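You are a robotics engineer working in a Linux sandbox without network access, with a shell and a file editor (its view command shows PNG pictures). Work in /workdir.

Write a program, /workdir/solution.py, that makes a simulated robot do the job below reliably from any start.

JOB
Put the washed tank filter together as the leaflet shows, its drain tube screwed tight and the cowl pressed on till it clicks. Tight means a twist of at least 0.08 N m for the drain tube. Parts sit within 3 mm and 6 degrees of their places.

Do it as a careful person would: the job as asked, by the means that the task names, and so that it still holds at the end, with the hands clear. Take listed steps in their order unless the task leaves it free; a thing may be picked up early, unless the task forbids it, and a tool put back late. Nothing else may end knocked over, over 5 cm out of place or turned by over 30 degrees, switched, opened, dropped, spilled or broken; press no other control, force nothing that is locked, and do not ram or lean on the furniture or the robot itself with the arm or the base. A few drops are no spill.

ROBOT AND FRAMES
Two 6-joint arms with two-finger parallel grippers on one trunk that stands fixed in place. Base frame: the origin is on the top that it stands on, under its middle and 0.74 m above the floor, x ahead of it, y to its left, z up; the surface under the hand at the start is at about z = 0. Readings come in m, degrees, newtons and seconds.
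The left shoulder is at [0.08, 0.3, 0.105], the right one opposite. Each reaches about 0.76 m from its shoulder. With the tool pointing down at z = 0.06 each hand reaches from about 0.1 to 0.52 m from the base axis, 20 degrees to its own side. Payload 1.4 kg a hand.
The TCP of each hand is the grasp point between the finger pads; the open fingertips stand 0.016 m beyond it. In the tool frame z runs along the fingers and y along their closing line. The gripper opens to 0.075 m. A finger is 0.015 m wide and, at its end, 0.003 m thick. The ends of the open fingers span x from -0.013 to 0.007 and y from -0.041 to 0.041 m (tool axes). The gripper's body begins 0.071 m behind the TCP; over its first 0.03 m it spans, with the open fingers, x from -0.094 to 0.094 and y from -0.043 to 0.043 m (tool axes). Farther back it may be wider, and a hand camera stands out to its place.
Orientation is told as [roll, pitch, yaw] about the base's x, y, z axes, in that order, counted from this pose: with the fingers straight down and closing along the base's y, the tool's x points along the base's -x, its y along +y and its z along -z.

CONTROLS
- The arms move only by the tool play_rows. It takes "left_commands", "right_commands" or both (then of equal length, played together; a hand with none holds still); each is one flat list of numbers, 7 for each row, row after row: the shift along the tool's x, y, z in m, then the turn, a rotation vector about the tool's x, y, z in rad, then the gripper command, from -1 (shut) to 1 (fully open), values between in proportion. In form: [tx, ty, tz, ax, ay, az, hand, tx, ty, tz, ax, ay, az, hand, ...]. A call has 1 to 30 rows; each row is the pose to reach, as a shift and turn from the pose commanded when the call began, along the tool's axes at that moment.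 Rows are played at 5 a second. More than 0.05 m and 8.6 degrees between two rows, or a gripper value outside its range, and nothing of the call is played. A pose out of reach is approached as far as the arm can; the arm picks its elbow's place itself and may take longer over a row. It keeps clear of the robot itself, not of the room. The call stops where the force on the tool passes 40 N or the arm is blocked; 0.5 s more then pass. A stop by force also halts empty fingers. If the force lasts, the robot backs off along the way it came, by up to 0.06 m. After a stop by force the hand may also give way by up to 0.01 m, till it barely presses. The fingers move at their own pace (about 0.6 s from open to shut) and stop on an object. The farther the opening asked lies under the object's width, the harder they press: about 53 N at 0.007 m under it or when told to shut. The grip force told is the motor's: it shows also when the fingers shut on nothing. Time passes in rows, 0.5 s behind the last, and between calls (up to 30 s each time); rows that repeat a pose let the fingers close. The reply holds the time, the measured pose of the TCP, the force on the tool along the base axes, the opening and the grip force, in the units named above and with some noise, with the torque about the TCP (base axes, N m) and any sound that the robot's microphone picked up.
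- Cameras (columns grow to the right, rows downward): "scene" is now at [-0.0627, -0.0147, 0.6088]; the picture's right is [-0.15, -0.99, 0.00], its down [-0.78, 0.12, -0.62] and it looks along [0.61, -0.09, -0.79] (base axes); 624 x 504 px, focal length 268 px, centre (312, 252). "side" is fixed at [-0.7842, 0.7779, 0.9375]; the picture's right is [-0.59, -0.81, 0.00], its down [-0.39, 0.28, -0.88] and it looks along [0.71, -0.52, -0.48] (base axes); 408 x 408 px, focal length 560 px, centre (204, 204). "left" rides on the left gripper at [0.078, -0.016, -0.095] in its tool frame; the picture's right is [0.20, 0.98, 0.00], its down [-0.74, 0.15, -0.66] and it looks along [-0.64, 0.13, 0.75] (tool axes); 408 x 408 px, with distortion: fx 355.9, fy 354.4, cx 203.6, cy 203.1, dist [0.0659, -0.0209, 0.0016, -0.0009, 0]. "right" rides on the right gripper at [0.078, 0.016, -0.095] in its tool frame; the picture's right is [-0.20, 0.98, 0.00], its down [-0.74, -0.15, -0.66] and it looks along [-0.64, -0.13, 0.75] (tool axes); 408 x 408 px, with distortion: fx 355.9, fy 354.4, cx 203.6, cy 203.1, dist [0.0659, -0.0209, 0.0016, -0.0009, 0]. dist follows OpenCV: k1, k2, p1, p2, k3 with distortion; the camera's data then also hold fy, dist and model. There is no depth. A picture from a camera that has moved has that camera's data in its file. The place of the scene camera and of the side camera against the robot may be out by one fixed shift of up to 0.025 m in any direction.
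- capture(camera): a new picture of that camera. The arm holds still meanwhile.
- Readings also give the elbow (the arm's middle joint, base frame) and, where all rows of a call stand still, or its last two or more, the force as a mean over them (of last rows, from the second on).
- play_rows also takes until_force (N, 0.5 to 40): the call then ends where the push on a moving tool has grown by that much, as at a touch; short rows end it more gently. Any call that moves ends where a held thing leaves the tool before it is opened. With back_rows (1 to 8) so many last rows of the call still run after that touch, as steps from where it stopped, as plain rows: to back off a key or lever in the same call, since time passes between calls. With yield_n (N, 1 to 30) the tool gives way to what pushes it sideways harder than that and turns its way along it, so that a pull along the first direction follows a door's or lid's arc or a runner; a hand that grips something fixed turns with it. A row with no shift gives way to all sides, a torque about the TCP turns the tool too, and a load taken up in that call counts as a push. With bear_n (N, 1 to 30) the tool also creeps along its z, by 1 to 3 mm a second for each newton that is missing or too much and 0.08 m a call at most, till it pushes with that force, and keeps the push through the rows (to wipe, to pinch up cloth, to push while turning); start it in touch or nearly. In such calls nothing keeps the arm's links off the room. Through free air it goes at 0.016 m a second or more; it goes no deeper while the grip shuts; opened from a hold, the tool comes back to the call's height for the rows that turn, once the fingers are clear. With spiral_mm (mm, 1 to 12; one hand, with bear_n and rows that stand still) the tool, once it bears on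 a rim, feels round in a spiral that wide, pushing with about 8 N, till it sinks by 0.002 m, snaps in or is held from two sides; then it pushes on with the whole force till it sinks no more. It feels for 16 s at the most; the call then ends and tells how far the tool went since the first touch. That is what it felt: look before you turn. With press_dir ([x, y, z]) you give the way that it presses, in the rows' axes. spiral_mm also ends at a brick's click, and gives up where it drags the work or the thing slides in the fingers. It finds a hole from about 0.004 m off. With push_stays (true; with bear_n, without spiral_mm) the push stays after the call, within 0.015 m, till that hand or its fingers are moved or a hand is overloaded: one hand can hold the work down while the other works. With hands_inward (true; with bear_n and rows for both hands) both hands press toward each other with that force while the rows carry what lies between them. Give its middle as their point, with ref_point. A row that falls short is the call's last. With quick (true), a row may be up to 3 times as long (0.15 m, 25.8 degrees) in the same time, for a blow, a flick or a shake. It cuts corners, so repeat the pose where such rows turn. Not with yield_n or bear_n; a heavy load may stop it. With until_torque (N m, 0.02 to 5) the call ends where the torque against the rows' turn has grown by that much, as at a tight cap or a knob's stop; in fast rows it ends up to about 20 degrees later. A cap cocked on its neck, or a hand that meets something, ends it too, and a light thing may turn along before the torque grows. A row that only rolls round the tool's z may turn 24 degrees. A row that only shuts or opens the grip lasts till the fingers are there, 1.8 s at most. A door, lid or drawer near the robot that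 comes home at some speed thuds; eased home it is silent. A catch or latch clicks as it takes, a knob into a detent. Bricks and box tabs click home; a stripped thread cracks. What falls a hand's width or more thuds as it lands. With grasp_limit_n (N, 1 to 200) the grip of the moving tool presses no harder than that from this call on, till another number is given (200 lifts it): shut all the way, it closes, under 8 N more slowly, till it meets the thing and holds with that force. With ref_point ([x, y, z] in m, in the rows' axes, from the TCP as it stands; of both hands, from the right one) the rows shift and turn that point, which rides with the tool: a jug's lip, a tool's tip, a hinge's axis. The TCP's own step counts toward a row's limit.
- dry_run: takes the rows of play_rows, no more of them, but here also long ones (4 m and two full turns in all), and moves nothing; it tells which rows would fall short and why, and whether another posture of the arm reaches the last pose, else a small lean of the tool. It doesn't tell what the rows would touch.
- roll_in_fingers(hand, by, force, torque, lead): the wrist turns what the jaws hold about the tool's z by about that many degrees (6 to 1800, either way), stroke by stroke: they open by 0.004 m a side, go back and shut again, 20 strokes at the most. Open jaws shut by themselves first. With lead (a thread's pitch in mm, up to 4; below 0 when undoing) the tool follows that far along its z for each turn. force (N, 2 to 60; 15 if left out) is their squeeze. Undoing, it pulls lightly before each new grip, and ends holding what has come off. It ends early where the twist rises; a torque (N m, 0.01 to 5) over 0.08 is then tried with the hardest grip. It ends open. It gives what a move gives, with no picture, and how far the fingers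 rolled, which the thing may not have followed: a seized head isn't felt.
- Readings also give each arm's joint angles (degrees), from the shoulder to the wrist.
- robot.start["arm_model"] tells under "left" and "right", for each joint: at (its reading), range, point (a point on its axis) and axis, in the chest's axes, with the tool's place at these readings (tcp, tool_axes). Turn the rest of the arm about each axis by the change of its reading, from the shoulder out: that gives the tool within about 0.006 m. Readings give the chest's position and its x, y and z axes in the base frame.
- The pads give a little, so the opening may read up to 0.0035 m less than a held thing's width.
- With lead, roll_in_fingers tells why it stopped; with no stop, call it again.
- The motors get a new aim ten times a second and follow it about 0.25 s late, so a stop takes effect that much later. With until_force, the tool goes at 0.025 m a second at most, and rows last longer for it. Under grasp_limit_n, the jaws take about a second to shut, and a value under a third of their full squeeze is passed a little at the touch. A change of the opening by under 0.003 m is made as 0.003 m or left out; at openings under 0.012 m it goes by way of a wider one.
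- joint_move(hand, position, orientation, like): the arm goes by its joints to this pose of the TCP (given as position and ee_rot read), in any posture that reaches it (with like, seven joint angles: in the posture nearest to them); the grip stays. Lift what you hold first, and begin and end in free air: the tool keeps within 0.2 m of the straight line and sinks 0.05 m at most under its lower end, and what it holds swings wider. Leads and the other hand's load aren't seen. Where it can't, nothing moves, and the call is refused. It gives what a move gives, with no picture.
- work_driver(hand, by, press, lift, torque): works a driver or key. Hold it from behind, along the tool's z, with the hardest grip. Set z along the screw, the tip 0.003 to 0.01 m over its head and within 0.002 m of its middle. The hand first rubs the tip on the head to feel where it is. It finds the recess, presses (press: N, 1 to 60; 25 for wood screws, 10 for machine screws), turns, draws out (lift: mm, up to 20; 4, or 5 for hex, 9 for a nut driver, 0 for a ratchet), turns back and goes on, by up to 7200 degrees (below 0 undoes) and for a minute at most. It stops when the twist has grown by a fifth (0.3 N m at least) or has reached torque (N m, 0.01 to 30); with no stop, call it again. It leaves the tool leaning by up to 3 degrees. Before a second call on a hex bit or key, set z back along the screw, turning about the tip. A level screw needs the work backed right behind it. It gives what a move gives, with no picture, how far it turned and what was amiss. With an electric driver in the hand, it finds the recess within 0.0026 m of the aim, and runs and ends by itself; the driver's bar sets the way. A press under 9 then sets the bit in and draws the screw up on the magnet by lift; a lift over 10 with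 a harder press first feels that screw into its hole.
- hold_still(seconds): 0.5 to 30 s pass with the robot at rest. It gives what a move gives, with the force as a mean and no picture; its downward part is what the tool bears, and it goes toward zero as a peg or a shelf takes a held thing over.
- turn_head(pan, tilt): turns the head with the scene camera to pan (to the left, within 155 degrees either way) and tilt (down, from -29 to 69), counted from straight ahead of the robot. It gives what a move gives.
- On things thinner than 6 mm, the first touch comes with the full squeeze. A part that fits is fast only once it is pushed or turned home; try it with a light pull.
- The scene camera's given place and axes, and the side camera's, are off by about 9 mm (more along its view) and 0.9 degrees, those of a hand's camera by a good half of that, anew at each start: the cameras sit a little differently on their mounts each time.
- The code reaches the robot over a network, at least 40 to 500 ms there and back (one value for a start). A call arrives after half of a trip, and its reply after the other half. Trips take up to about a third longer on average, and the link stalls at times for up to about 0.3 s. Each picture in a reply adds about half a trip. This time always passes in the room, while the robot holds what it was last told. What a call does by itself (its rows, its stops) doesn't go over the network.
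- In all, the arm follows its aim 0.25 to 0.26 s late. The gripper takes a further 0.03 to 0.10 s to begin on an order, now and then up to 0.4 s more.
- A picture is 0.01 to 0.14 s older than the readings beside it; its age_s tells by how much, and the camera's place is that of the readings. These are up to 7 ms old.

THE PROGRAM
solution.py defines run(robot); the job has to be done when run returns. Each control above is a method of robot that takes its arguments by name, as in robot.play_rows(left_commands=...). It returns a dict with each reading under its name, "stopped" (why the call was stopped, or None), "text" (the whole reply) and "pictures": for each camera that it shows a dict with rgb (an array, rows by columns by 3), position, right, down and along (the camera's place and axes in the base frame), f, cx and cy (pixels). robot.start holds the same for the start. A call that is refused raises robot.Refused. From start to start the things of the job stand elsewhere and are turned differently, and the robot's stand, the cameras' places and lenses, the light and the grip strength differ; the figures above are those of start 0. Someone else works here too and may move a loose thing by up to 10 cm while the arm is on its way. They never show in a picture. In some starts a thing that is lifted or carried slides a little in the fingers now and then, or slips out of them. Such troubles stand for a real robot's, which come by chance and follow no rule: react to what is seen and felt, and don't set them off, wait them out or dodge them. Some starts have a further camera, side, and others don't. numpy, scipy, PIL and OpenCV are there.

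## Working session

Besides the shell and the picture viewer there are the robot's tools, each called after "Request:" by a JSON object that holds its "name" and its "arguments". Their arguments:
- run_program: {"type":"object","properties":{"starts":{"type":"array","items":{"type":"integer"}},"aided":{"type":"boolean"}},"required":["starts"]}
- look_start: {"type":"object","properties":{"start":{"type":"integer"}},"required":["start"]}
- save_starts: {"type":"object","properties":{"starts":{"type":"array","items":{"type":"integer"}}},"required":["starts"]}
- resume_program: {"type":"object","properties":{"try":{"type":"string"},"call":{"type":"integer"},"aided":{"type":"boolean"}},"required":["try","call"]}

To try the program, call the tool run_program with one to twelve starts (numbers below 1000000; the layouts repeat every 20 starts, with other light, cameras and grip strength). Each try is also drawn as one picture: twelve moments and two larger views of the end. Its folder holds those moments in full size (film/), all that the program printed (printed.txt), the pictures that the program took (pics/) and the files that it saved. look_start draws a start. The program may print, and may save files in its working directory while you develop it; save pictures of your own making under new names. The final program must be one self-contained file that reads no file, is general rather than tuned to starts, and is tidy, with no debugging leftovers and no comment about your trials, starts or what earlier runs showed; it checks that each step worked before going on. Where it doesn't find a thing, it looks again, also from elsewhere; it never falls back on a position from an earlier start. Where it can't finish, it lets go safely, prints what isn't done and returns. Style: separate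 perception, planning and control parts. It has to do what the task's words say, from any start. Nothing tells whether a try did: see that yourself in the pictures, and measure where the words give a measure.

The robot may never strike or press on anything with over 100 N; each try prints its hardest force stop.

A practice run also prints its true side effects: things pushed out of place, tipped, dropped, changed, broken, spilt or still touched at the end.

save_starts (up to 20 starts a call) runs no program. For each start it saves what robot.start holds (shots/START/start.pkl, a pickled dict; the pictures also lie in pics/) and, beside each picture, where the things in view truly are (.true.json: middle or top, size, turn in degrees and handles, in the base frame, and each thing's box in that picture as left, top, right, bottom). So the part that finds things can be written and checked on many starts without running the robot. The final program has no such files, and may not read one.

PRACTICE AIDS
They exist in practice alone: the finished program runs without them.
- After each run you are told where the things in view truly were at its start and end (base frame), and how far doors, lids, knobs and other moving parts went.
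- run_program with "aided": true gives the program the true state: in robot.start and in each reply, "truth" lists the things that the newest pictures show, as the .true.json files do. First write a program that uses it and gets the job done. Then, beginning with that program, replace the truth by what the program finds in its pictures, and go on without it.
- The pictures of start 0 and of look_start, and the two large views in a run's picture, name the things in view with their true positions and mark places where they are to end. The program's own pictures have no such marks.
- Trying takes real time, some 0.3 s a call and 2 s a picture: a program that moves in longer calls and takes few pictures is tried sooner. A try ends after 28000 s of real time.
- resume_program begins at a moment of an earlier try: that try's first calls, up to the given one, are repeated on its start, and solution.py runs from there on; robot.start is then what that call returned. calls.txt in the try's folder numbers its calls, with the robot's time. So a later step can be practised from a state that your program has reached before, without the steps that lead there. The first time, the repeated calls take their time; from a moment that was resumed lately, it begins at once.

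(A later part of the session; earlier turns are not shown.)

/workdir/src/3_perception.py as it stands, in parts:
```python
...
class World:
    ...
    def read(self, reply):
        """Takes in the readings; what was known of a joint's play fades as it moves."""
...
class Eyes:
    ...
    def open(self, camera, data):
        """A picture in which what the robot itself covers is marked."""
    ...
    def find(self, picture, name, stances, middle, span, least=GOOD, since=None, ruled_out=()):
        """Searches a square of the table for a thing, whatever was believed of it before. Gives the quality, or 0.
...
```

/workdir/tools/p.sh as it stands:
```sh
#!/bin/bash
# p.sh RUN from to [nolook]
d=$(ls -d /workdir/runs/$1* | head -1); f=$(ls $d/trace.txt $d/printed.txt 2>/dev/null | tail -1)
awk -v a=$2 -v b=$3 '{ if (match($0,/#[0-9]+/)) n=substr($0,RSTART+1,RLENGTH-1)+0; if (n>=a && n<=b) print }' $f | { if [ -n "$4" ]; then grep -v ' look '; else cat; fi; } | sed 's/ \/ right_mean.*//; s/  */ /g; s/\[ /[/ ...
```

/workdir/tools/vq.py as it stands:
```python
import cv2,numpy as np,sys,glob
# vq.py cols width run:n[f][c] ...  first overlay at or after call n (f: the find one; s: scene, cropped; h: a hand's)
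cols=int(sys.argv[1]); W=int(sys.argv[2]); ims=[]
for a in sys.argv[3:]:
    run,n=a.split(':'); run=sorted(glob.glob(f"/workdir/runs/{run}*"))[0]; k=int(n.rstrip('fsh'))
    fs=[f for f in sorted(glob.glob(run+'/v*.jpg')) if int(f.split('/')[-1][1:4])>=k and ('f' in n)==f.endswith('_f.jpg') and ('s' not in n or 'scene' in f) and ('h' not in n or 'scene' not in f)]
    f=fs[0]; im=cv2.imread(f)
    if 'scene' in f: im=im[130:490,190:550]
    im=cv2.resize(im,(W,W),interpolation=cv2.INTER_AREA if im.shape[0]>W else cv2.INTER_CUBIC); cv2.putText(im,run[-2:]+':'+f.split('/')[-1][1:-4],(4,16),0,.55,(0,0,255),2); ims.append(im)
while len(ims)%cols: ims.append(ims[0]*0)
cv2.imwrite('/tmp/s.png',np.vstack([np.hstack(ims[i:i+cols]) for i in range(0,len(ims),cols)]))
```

```bash
cd /workdir && python3 tools/vq.py 4 420 036_start104:77s 036_start104:82h 036_start104:112h 036_start104:114h 036_start104:121h 036_start104:123h 036_start104:345h 036_start104:348h; W=190 tools/p.sh 036_start104 128 175 | head -70;  W=190 tools/p.sh 036_start104 338 371 | head -60
```

```text
 #128 left travel(1) at [254.42 341.26 188.28] miss [-1.11 -0.32 -1.72 -0.32 0.4 0.16] F [-1.0, -0.6, -3.2] Tz 0.09 gap 57.3 16.5
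 #129 look scene corr None: basket q0.82 n125 s0 | sump q0.67 n244 s0 | board q0.88 n117 s0 | tube q0.60 n80 s0 | cowl q0.86 n46 s0
== #129 fit mesh (286s)
 #130 left travel(1) at [200.7 62.03 102.09] miss [1.16 0.51 -1.37 0.28 0.01 0.27] F [-0.5, 0.9, -2.3] Tz -0.01 gap 57.3 17.0
 #131 left move(1) at [201.72 59.08 84.51] miss [2.18 -2.44 5.05 -0.52 -0.76 -0.16] F [-1.5, 2.4, -0.3] Tz 0.02 gap 57.3 16.5
 #132 left open(1) at [201.02 59.06 84.21] F [1.1, -0.5, 1.0] Tz -0.02 gap 74.3 0.1
 #133 left move(1) at [192.63 75.33 137.17] miss [1.14 -0.46 1.44 -0.49 -0.45 -0.44] F [-0.9, 0.4, -0.5] Tz -0.04 gap 74.3 0.0
== #133 locate mesh (297s)
 #134 left travel(1) at [256.03 340.92 192.88] miss [0.5 -0.66 2.88 0.4 -0.49 -0.07] F [0.0, -0.9, 0.7] Tz 0.0 gap 74.3 0.0
 #135 look scene corr None: basket q0.81 n125 s0 | sump q0.67 n244 s0 | board q0.88 n117 s0 | tube q0.60 n80 s0 | cowl q0.86 n46 s0
 #135 find mesh up,ly,le,st,pe,in in scene span 0.50 -> q0.62 [201.07 57.17 0.] axis [-0.11 0.1] (7.3s)
 #136 left travel(1) at [166.35 100.61 143.81] miss [-1.17 0.1 0.41 -0.23 0.52 0.53] F [-0.5, 1.3, -1.8] Tz 0.02 gap 74.3 0.0
 #137 look left corr [-0.41 0.89 -2.21]: basket q0.86 n138 s2 | sump q0.65 n164 s2 | board q0.96 n56 s1 | mesh!(0.50) q0.62 n180 s1 | cowl q0.88 n53 s0
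 #137 find mesh up,ly,le,st,pe,in in left span 0.04 -> q0.66 [201.99 58.83 0.18] axis [-0.23 0.23] (1.5s)
 #138 left travel(1) at [152.67 79.24 144.43] miss [1.58 -0.18 0.85 -0. -0.42 -0.36] F [-1.0, -0.7, -0.2] Tz 0.04 gap 74.3 0.0
 #139 look left corr [-1.19 -0.38 -0.27]: board q0.85 n96 s3 | sump q0.61 n179 s0 | mesh q0.61 n180 s1 | tube q0.59 n89 s1 | basket q0.89 n18 s0 | cowl q0.85 n52 s0
 #140 find tube up in scene span 0.13 -> q0.00 (0.1s)
 #140 look scene corr None: basket q0.82 n125 s0 | board q0.71 n96 s0 | tube q0.11 n80 s0 | cowl q0.88 n46 s0
GRASP mesh upright left cost 1.4 tilt 12 h 32 q [-60. 2. 119. 48. 5. 25.] home 1.0s
 #141 left open(1) at [151.09 78.85 144.06] F [0.2, -1.0, 2.1] Tz -0.02 gap 74.3 0.0
 #142 left travel(1) at [199.61 75.16 101.18] miss [-0.76 1.1 -1.03 0.03 -0.03 0.16] F [-1.9, 3.4, -2.9] Tz 0.07 gap 74.3 0.1
 #143 look left corr [0.6 0.68 -0.11]: basket q0.85 n158 s1 | mesh q0.58 n228 s1 | board q0.87 n70 s1 | sump q0.79 n25 s2
 #144 left move(1) at [200.35 65.09 63.53] miss [-0.53 -0.52 1.29 0.01 0. -0.04] F [-0.9, 1.4, -1.5] Tz 0.02 gap 74.3 0.1
 #145 look left corr [0.53 0.82 -0.18]: basket q0.80 n150 s2 | mesh q0.56 n275 s2 | board q0.82 n33 s0 | sump q0.55 n18 s0
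 #146 left move(1) at [202.28 61.93 48.3] miss [1.2 -0.89 -0.26 0.01 -0.03 0.19] F [0.3, -1.0, -0.2] Tz 0.01 gap 74.3 0.1
 #147 left settle(1) at [201.66 62.31 48.63] miss [0.59 -0.51 0.07 -0.19 -0.15 -0.19] F [-0.2, -0.7, 3.2] Tz 0.0 gap 74.3 0.1
 #148 look left corr [0.15 0.06 0.07]: basket q0.75 n131 s0 | mesh q0.54 n275 s2 | board q0.87 n22 s1
 #149 left grasp(1) at [201.6 62.56 48.89] F [0.5, 2.0, -0.2] Tz 0.01 gap 57.1 20.1
 #150 look left corr [-0.15 0.26 -0.11]: basket q0.75 n87 s1 | mesh q0.60 n193 s0 | board q0.82 n27 s2 | sump q0.35 n14 s0
 mesh on sump [-133.49 -73.75 0.31] axis [0.37 -0.36] in hand [7.87 -0.52 47.79] axis [-0.22 0.01 -0.98]
 #151 left move(1) at [201.74 62.42 83.72] miss [0.29 -0.41 -0.07 -0.12 0.08 -0.12] F [0.0, 1.4, -0.2] Tz -0.04 gap 57.1 20.8
 #152 look left corr [0.11 0.25 0.05]: basket q0.78 n82 s1 | mesh q0.68 n191 s1 | board q0.71 n26 s0 | sump q0.73 n19 s1
 mesh on sump [-132.76 -75.5 35.57] axis [0.13 0.74] in hand [6.33 -0.28 47.84] axis [-0.2 0.01 -0.98]
== #152 put mesh (345s)
 #154 left travel(2) at [330.28 135.25 97.21] miss [-1.45 -0.62 -1.04 -0.07 0.13 -0.04] F [-2.0, 1.9, -1.8] Tz 0.04 gap 57.1 20.1
 #155 look scene corr None: basket q0.83 n125 s0 | board q0.89 n117 s0 | sump q0.46 n142 s0 | tube q0.58 n80 s0 | cowl q0.86 n46 s0
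 #156 look left corr [0.91 -2.38 2.29]: sump q0.54 n311 s7 | mesh q0.74 n193 s1 | board q0.83 n65 s0 | tube q0.83 n19 s0
 mesh on sump [0.35 -3.48 50.47] axis [0.15 0.04] in hand [6.43 -0.06 48.68] axis [-0.21 0. -0.98]
== #156 enter mesh (353s)
 #157 left move(1) at [330.9 136.79 81.73] miss [0.25 0.52 -0.29 0.19 -0.05 -0.1] F [2.0, -0.7, 0.1] Tz 0.0 gap 57.1 20.6
 #158 look left corr [0.69 0.5 0.22]: sump q0.52 n283 s3 | mesh q0.74 n193 s0 | board q0.72 n52 s5
 mesh on sump [1.02 1.1 32.87] axis [-0.12 -0.14] in hand [6.34 -0.07 48.77] axis [-0.21 0. -0.98]
 #160 left settle(2) at [330.46 136.08 79.77] miss [-0.17 -0.21 0.19 -0. 0.01 -0.03] F [0.6, 0.5, 1.1] Tz -0.09 gap 57.1 20.3
 #161 look left corr [0.38 0.11 0.29]: sump q0.59 n286 s2 | mesh q0.74 n193 s0 | board q0.78 n50 s0
 mesh on sump [0.2 -0.12 30.95] axis [-0.04 0.02] in hand [6.32 -0.07 48.8] axis [-0.21 0. -0.98]
 #161 left settle(0) at [330.85 136.19 80.06] miss [0.22 -0.07 0.45 -0.02 -0.04 -0.02] F [0.6, 0.5, 1.1] Tz -0.09 gap 57.1 20.3
 #162 left move(1) at [330.06 136.07 70.29] miss [-0.57 -0.2 0.69 0. 0.01 0.08] F [-0.9, 0.8, -1.0] Tz -0.03 gap 57.1 20.3
 #163 look left corr [0.38 0.05 0.07]: sump q0.60 n287 s2 | mesh q0.77 n159 s1 | board q0.74 n43 s0
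 mesh on sump [-1.36 0.32 21.58] axis [0.48 -0.12] in hand [7.43 -0.26 48.23] axis [-0.22 0.01 -0.97]
 #164 left move(1) at [331.4 136.04 70.27] miss [0.05 0.16 1.02 0.21 0.07 -0.07] F [2.3, -1.6, 1.0] Tz 0.01 gap 57.1 20.2
 pressed: tip [0.15 0.48 53.49] F [1.34, -0.48, 6.24] [2.1, -0.5, 5.0] T [0.03, 0.17, 0.0] lag [-0. 1.22 1.35 -0.17 0.14 -0.09]
 pressed: tip [0.34 0.91 53.98] F None [-2.8, 1.3, -3.7] T [-0.05, -0.07, 0.04] lag [-0.08 0.03 0.08 -0.11 0. 0.02]
 #166 left press(2) at [331.57 136.78 70.26] miss [0.22 0.9 1. 0.22 0.08 0.04] F [-2.8, 1.3, -3.7] Tz 0.04 gap 57.1 20.2
 #167 look left corr [-0.95 -0.55 -0.54]: sump q0.60 n287 s3 | mesh q0.77 n156 s0 | board q0.48 n43 s3
 mesh on sump [-1.57 0.71 21.08] axis [0.56 -0.31] in hand [7.97 -0.36 47.95] axis [-0.23 0.01 -0.97]
 #168 left open(1) at [331.02 135.73 69.72] F [0.8, 0.3, -0.2] Tz -0.02 gap 74.1 0.2
 #169 left move(1) at [321.57 142.01 124.67] miss [1.01 0.13 1.31 -0.21 -0.32 0.] F [-0.2, -0.2, -0.5] Tz -0.01 gap 74.1 0.1
 #170 look left corr [0.58 -0.55 0.72]: sump q0.62 n227 s2 | mesh q0.66 n208 s1 | board q0.85 n58 s1
 mesh on sump [-1.27 0.59 22.36] axis [0.53 -0.24] 
== #170 fit basket (383s)
 #171 look scene corr None: basket q0.83 n125 s0 | board q0.88 n117 s0 | sump q0.43 n138 s0 | tube q0.58 n80 s0 | mesh q0.49 n48 s0 | cowl q0.87 n46 s0
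GRASP basket upright left cost 2.0 tilt 22 h 44 q [-62. 35. 72. 51. 0. -0.] home 0.4s
 #172 left open(1) at [322.26 141.39 125.42] F [-0.4, 0.8, 0.0] Tz 0.06 gap 74.1 0.1
 #174 left travel(2) at [271.14 -102.54 119.75] miss [0.89 0.13 1.56 -0.05 -0.09 0.29] F [-3.0, 3.9, -3.0] Tz 0.06 gap 74.1 0.1
 #175 look left corr [-2.12 -0.82 -1.15]: basket q0.84 n269 s2 | board q0.97 n56 s3 | cowl q0.87 n99 s1
 #339 left settle(3) at [331.59 -66.24 29.1] miss [0.62 -0.1 -0.13 0. 0.08 0.05] F [-3.8, 6.1, -1.0] Tz -0.03 gap 51.0 0.0
 #340 look left corr [0.99 1.03 0.14]: board q0.87 n127 s6 | cowl q0.78 n142 s3
 #341 left grasp(1) at [333.13 -64.73 29.44] F [-0.2, 0.4, -0.1] Tz 0.05 gap 33.0 30.5
 #342 look left corr [-0.16 -0.32 -0.09]: board q0.82 n125 s7 | cowl q0.90 n94 s0
 cowl on sump [3.44 -203.34 7.76] axis [0.38 0.02] in hand [2.29 0.3 22.62] axis [-0.42 -0. -0.91]
 #343 left move(1) at [333.56 -64.85 62.99] miss [0.59 0.21 -1.37 0.05 0.04 -0.] F [-0.7, 0.8, -0.2] Tz 0.03 gap 33.0 30.0
 #344 look left corr [-0.21 -0.51 0.1]: board q0.84 n115 s3 | cowl q0.92 n94 s0
 cowl on sump [3.85 -203.72 41.45] axis [0.45 -0.02] in hand [2.25 0.29 22.69] axis [-0.43 -0. -0.91]
== #344 put cowl (814s)
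 #346 left travel(2) at [327.6 135.84 195.89] miss [-0.15 -0.83 0.58 -0.19 0.04 0.16] F [1.0, -1.0, 0.5] Tz 0.01 gap 33.0 30.1
 #347 look scene corr None: board q0.90 n129 s0 | basket q0.81 n83 s0 | sump q0.45 n142 s0 | mesh q0.37 n87 s0 | tube q0.61 n46 s0
 #348 look left corr [-0.75 -1.2 0.04]: basket q0.84 n121 s2 | board q0.86 n89 s0 | tube q0.69 n111 s0 | cowl q0.88 n95 s0 | mesh q0.14 n77 s0
 basket on sump [0.5 -0.31 51.75] axis [-0.01 0.44] 
 cowl on sump [-0.6 -1.91 174.28] axis [0.1 0.29] in hand [2.13 0.36 22.82] axis [-0.43 -0. -0.9]
 mesh on sump [0.06 0.37 31.96] axis [0.56 -0.29] 
 tube on sump [-0.24 0.05 13.77] axis [0.13 0.15] 
Setback: the mesh is not where it was
== #348 recover (820s)
 #349 left move(1) at [325.96 134.91 231.58] miss [-0.89 0.27 0.66 -0.06 -0.1 -0.1] F [-3.3, 2.2, -5.3] Tz -0.04 gap 33.0 30.3
 #350 left travel(1) at [254.85 340.74 189.93] miss [-0.68 -0.84 -0.07 -0.13 -0.17 0.53] F [-0.9, -0.9, -1.2] Tz 0.03 gap 33.0 29.9
 #351 look scene corr None: board q0.90 n129 s0 | basket q0.82 n83 s0 | sump q0.51 n142 s0 | mesh q0.37 n87 s0 | tube q0.59 n62 s0
 #352 right travel(1) at [276.81 56.12 171.84] miss [1.27 0.36 0.1 0.08 0.04 -0.43] F [0.7, 0.1, 0.7] Tz 0.0 gap 75.0 0.1
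 #353 look right corr [0.17 1.31 -2.09]: basket q0.81 n132 s2 | sump q0.47 n174 s4 | mesh!(0.52) q0.73 n84 s7 | tube q0.71 n96 s1
 basket on sump [0.55 -0.35 51.71] axis [-0.01 0.44] 
 cowl on sump [-72.29 210.01 168.37] axis [0.06 0.05] in hand [2.13 0.36 22.8] axis [-0.43 -0. -0.9]
 mesh on sump [0.06 -0.37 24.26] axis [-0.41 -1.02] 
 tube on sump [-0.24 0.02 13.81] axis [0.13 0.15] 
== #353 fit cowl (831s)
== #353 put cowl (831s)
 #354 right travel(1) at [256.51 -342.75 190.12] miss [0.98 -1.17 0.12 -0.02 0.07 0.25] F [-0.1, 1.2, 0.6] Tz -0.06 gap 75.0 0.0
 #355 left travel(1) at [326.41 137.94 195.78] miss [-1.52 0.34 0.33 -0.1 0.13 -0.41] F [-1.3, 0.1, -0.7] Tz -0.06 gap 33.0 29.6
 #356 look scene corr None: board q0.90 n129 s0 | basket q0.81 n84 s0 | sump q0.46 n138 s0 | mesh q0.53 n56 s0 | tube q0.60 n48 s0
 #357 look left corr [-0.15 -0.39 0.15]: basket q0.79 n128 s0 | board q0.86 n90 s0 | tube q0.73 n111 s0 | cowl q0.91 n97 s8
 basket on sump [0.56 -0.34 51.72] axis [-0. 0.44] 
 cowl on sump [-2.14 0.41 171.43] axis [2.07 -1.05] in hand [3.8 0.31 25.17] axis [-0.46 -0. -0.89]
 tube on sump [-0.26 -0. 13.8] axis [0.13 0.17] 
== #357 enter cowl (840s)
 #358 left move(1) at [328.16 138.33 181.7] miss [0.62 0.4 0.71 0.1 -0.04 0.27] F [2.5, -1.9, 3.3] Tz 0.09 gap 33.0 29.9
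 #359 look left corr [0.04 0.2 -0.2]: basket q0.81 n154 s0 | board q0.85 n90 s0 | cowl q0.86 n97 s0 | tube q0.72 n83 s0 | mesh q0.68 n33 s8
 basket on sump [0.56 -0.35 51.71] axis [-0. 0.44] 
 cowl on sump [0.8 1.02 157.21] axis [0.04 -0.18] in hand [3.74 0.32 25.31] axis [-0.46 -0. -0.89]
 mesh on sump [0.85 0.46 22.91] axis [-0.18 -0.69] 
 tube on sump [-0.3 -0. 13.8] axis [0.16 0.17] 
 #360 left settle(1) at [327.13 137.84 178.83] miss [-0.35 -0.18 0.27 0.08 -0.15 -0.33] F [-2.6, 2.6, -4.2] Tz -0.05 gap 33.0 30.0
 #361 look left corr [0.35 0.25 0.06]: basket q0.80 n166 s2 | board q0.87 n91 s1 | cowl q0.91 n97 s0 | tube q0.69 n78 s0 | mesh q0.70 n39 s1 | sump q0.40 n14 s1
 basket on sump [0.56 -0.35 51.71] axis [-0.01 0.43] 
 cowl on sump [0.19 0.45 154.6] axis [-0.13 -0.07] in hand [3.7 0.33 25.37] axis [-0.46 -0. -0.89]
 mesh on sump [0.91 0.55 22.79] axis [-0.18 -0.65] 
 tube on sump [-0.35 0.01 13.8] axis [0.18 0.16] 
 #361 left settle(0) at [327.48 138.09 178.89] miss [0.06 0.05 0.3 0.07 -0.13 -0.24] F [-2.6, 2.6, -4.2] Tz -0.05 gap 33.0 30.0
 #362 left move(1) at [328.16 137.55 167.19] miss [0.73 -0.5 0.09 -0.4 -0.18 0.25] F [-1.1, 0.6, -1.3] Tz 0.01 gap 33.0 30.2
 #363 look left corr [0.16 0.23 -0.01]: basket q0.83 n186 s1 | board q0.86 n92 s0 | cowl q0.82 n97 s0 | tube!(0.67) q0.80 n62 s1 | mesh q0.69 n59 s1 | sump q0.45 n18 s1
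 basket on sump [0.56 -0.34 51.7] axis [-0.01 0.44] 
 cowl on sump [1.03 0.04 142.89] axis [-0.05 0.36] in hand [3.73 0.32 25.4] axis [-0.46 -0. -0.89]
 mesh on sump [0.8 0.43 22.7] axis [-0.14 -0.47] 
 tube on sump [-0.8 0.22 15.89] axis [-0.72 0.57] 
 #364 left move(1) at [328.53 138.34 167.] miss [3.6 -0.77 -0.2 -0.08 -0.47 0.15] F [0.1, -1.0, 0.5] Tz 0.03 gap 33.0 29.7
 #365 play_rows {} -> STOP None | HEARD snap
 pressed: tip [-0.35 0.52 147.23] F [-0.8, 0.82, 17.14] [-1.0, 1.7, 17.1] T [-0.07, -0.02, -0.06] lag [0.1 3.74 4.1 5.43 0.37 0.13]
 pressed: tip [1.1 0.22 149.95] F None [-1.0, 1.2, -1.9] T [-0.18, -0.12, 0.09] lag [-0.18 0.11 0.36 0.02 -0.07 0.29]
```

View /tmp/s.png

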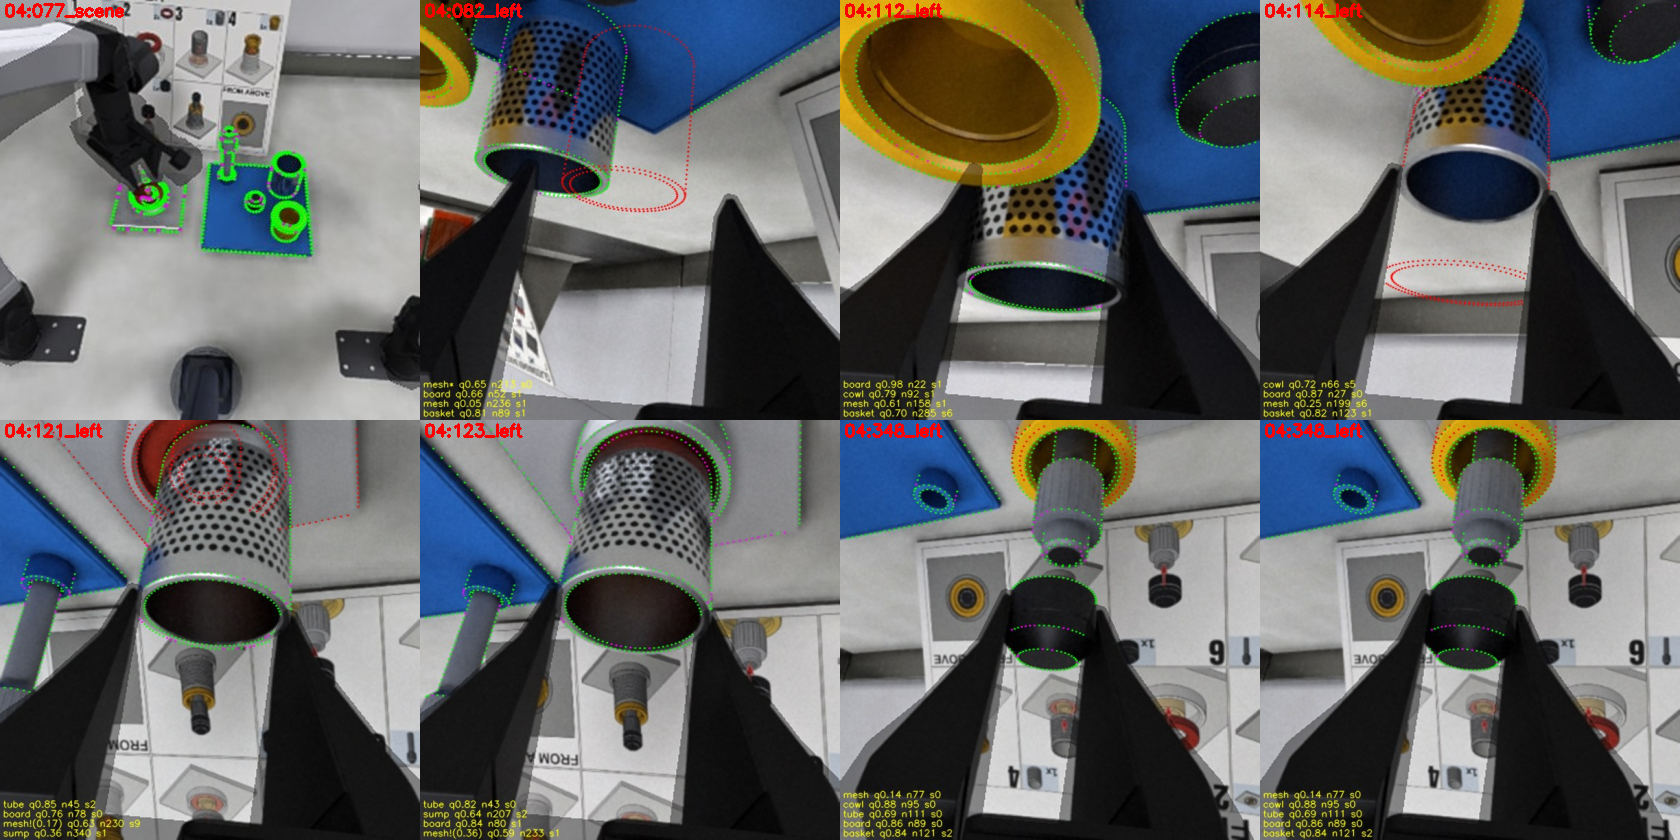

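```bash
cd /workdir && cat > /tmp/drift.py <<'EOF'
import re,glob,sys
for d in sorted(glob.glob('/workdir/runs/036_*')+glob.glob('/workdir/runs/029_*')):
    try: t=open(d+'/trace.txt').read()
    except: continue
    i=t.find('fit tube')
    if i<0: continue
    out=[]
    for n in ('mesh','basket'):
        z=[[float(v) for v in m.split()] for m in re.findall(n+r' on sump \[([^\]]*)\]',t[i:])]
        zs=[v[2] for v in z]
        out.append(f"{n} z {min(zs):.1f}..{max(zs):.1f} r {max((v[0]**2+v[1]**2)**.5 for v in z):.1f}")
    q=[float(v) for v in re.findall(r'mesh(?:!\([\d.]+\))? q([\d.]+) n(?:[5-9]\d|\d\d\d) ',t[i:])]
    print(d[-12:],*out,'mesh q min',sorted(q)[:3])
EOF
python3 /tmp/drift.py; grep -n "mesh on sump\|^==" runs/036_start104/trace.txt | awk '{print}' | sed -n 18,90p | cut -c1-90
```

```text
036_start100 mesh z 21.4..31.7 r 1.8 basket z 51.4..51.5 r 0.7 mesh q min [0.55, 0.58, 0.58]
036_start101 mesh z 22.3..24.1 r 3.4 basket z 52.2..52.7 r 1.9 mesh q min [0.47, 0.48, 0.51]
036_start102 mesh z 23.3..25.7 r 3.0 basket z 53.1..53.3 r 1.6 mesh q min [0.51, 0.53, 0.69]
036_start103 mesh z 22.3..24.3 r 3.2 basket z 51.8..52.0 r 1.4 mesh q min [0.61, 0.64, 0.64]
036_start104 mesh z 22.5..32.0 r 1.4 basket z 51.7..52.1 r 0.7 mesh q min [0.14, 0.37, 0.37]
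036_start105 mesh z 23.6..24.9 r 2.5 basket z 52.3..52.8 r 1.4 mesh q min [0.59, 0.6, 0.6]
036_start106 mesh z 22.5..23.2 r 1.8 basket z 51.9..52.2 r 1.6 mesh q min [0.54, 0.69, 0.69]
036_start107 mesh z 21.5..23.0 r 1.1 basket z 51.4..54.5 r 2.3 mesh q min [0.57, 0.6, 0.62]
036_start108 mesh z 22.3..24.6 r 1.7 basket z 51.8..52.0 r 1.2 mesh q min [0.55, 0.6, 0.6]
036_start109 mesh z 21.1..23.7 r 2.7 basket z 52.2..52.3 r 1.5 mesh q min [0.56, 0.57, 0.71]
036_start110 mesh z 22.0..26.1 r 4.5 basket z 52.1..52.4 r 2.5 mesh q min [0.52, 0.55, 0.61]
036_start111 mesh z 22.0..22.8 r 1.3 basket z 52.0..52.2 r 0.7 mesh q min [0.56, 0.6, 0.68]
159:== #129 fit mesh  (286s)
164:== #133 locate mesh  (297s)
186:       mesh on sump [-133.49  -73.75    0.31] axis [ 0.37 -0.36] in hand [ 7.87 -0.52 
189:       mesh on sump [-132.76  -75.5    35.57] axis [0.13 0.74] in hand [ 6.33 -0.28 47
190:== #152 put mesh  (345s)
194:       mesh on sump [ 0.35 -3.48 50.47] axis [0.15 0.04] in hand [ 6.43 -0.06 48.68] a
195:== #156 enter mesh  (353s)
198:       mesh on sump [ 1.02  1.1  32.87] axis [-0.12 -0.14] in hand [ 6.34 -0.07 48.77]
201:       mesh on sump [ 0.2  -0.12 30.95] axis [-0.04  0.02] in hand [ 6.32 -0.07 48.8 ]
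205:       mesh on sump [-1.36  0.32 21.58] axis [ 0.48 -0.12] in hand [ 7.43 -0.26 48.23]
211:       mesh on sump [-1.57  0.71 21.08] axis [ 0.56 -0.31] in hand [ 7.97 -0.36 47.95]
215:       mesh on sump [-1.27  0.59 22.36] axis [ 0.53 -0.24] 
216:== #170 fit basket  (383s)
233:== #184 put basket  (407s)
238:       mesh on sump [-1.07  0.39 22.18] axis [ 0.53 -0.29] 
239:== #188 enter basket  (416s)
243:       mesh on sump [-1.25  0.44 22.37] axis [ 0.57 -0.29] 
247:       mesh on sump [-1.27  0.44 22.41] axis [ 0.6  -0.27] 
252:       mesh on sump [-1.33  0.46 22.47] axis [ 0.63 -0.27] 
259:       mesh on sump [-1.23  0.43 22.44] axis [ 0.58 -0.24] 
264:       mesh on sump [-1.21  0.43 22.46] axis [ 0.58 -0.24] 
265:== #206 fit tube  (462s)
282:== #218 put tube  (480s)
287:== #222 enter tube  (487s)
291:       mesh on sump [-1.18  0.4  22.47] axis [ 0.61 -0.28] 
296:       mesh on sump [-1.21  0.41 22.5 ] axis [ 0.62 -0.29] 
302:       mesh on sump [-1.23  0.42 22.51] axis [ 0.64 -0.28] 
304:== #231 enter tube  (543s)
308:       mesh on sump [-1.25  0.43 22.5 ] axis [ 0.64 -0.28] 
313:       mesh on sump [-1.29  0.43 22.54] axis [ 0.66 -0.27] 
319:       mesh on sump [-1.31  0.45 22.57] axis [ 0.67 -0.25] 
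327:       mesh on sump [-1.34  0.45 22.6 ] axis [ 0.68 -0.24] 
333:       mesh on sump [-1.34  0.46 22.6 ] axis [ 0.7  -0.23] 
335:== #245 screw_tube   (568s)
341:       mesh on sump [-1.33  0.46 22.6 ] axis [ 0.72 -0.23] 
346:       mesh on sump [-0.7  -0.05 25.15] axis [-0.37  0.41] 
356:       mesh on sump [ 0.11  0.98 23.51] axis [-0.06 -0.26] 
365:       mesh on sump [ 0.29  0.92 23.35] axis [-0.13 -0.24] 
374:       mesh on sump [ 0.36  0.9  23.26] axis [-0.12 -0.26] 
383:       mesh on sump [ 0.4   0.9  23.26] axis [-0.11 -0.26] 
392:       mesh on sump [ 0.44  0.89 23.25] axis [-0.11 -0.25] 
401:       mesh on sump [ 0.46  0.89 23.2 ] axis [-0.1  -0.26] 
410:       mesh on sump [ 0.48  0.9  23.16] axis [-0.08 -0.28] 
419:       mesh on sump [ 0.5   0.9  23.13] axis [-0.08 -0.29] 
428:       mesh on sump [ 0.51  0.9  23.13] axis [-0.07 -0.29] 
438:       mesh on sump [ 0.19  0.27 31.58] axis [ 0.52 -0.35] 
440:== #317 nip   (785s)
450:       mesh on sump [ 0.04  0.35 31.94] axis [ 0.5 -0.3] 
452:== #327 nip -> 0.19
454:== #328 fit cowl  (800s)
471:== #344 put cowl  (814s)
477:       mesh on sump [ 0.06  0.37 31.96] axis [ 0.56 -0.29] 
480:== #348 recover   (820s)
488:       mesh on sump [ 0.06 -0.37 24.26] axis [-0.41 -1.02] 
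490:== #353 fit cowl  (831s)
491:== #353 put cowl  (831s)
499:== #357 enter cowl  (840s)
504:       mesh on sump [ 0.85  0.46 22.91] axis [-0.18 -0.69] 
510:       mesh on sump [ 0.91  0.55 22.79] axis [-0.18 -0.65] 
517:       mesh on sump [ 0.8   0.43 22.7 ] axis [-0.14 -0.47] 
527:       mesh on sump [ 0.72  0.36 22.69] axis [-0.09 -0.37] 
534:       mesh on sump [ 0.72  0.38 22.67] axis [-0.09 -0.35] 
536:== #370 leave   (867s)
539:== end #371 looks 113  868s
```

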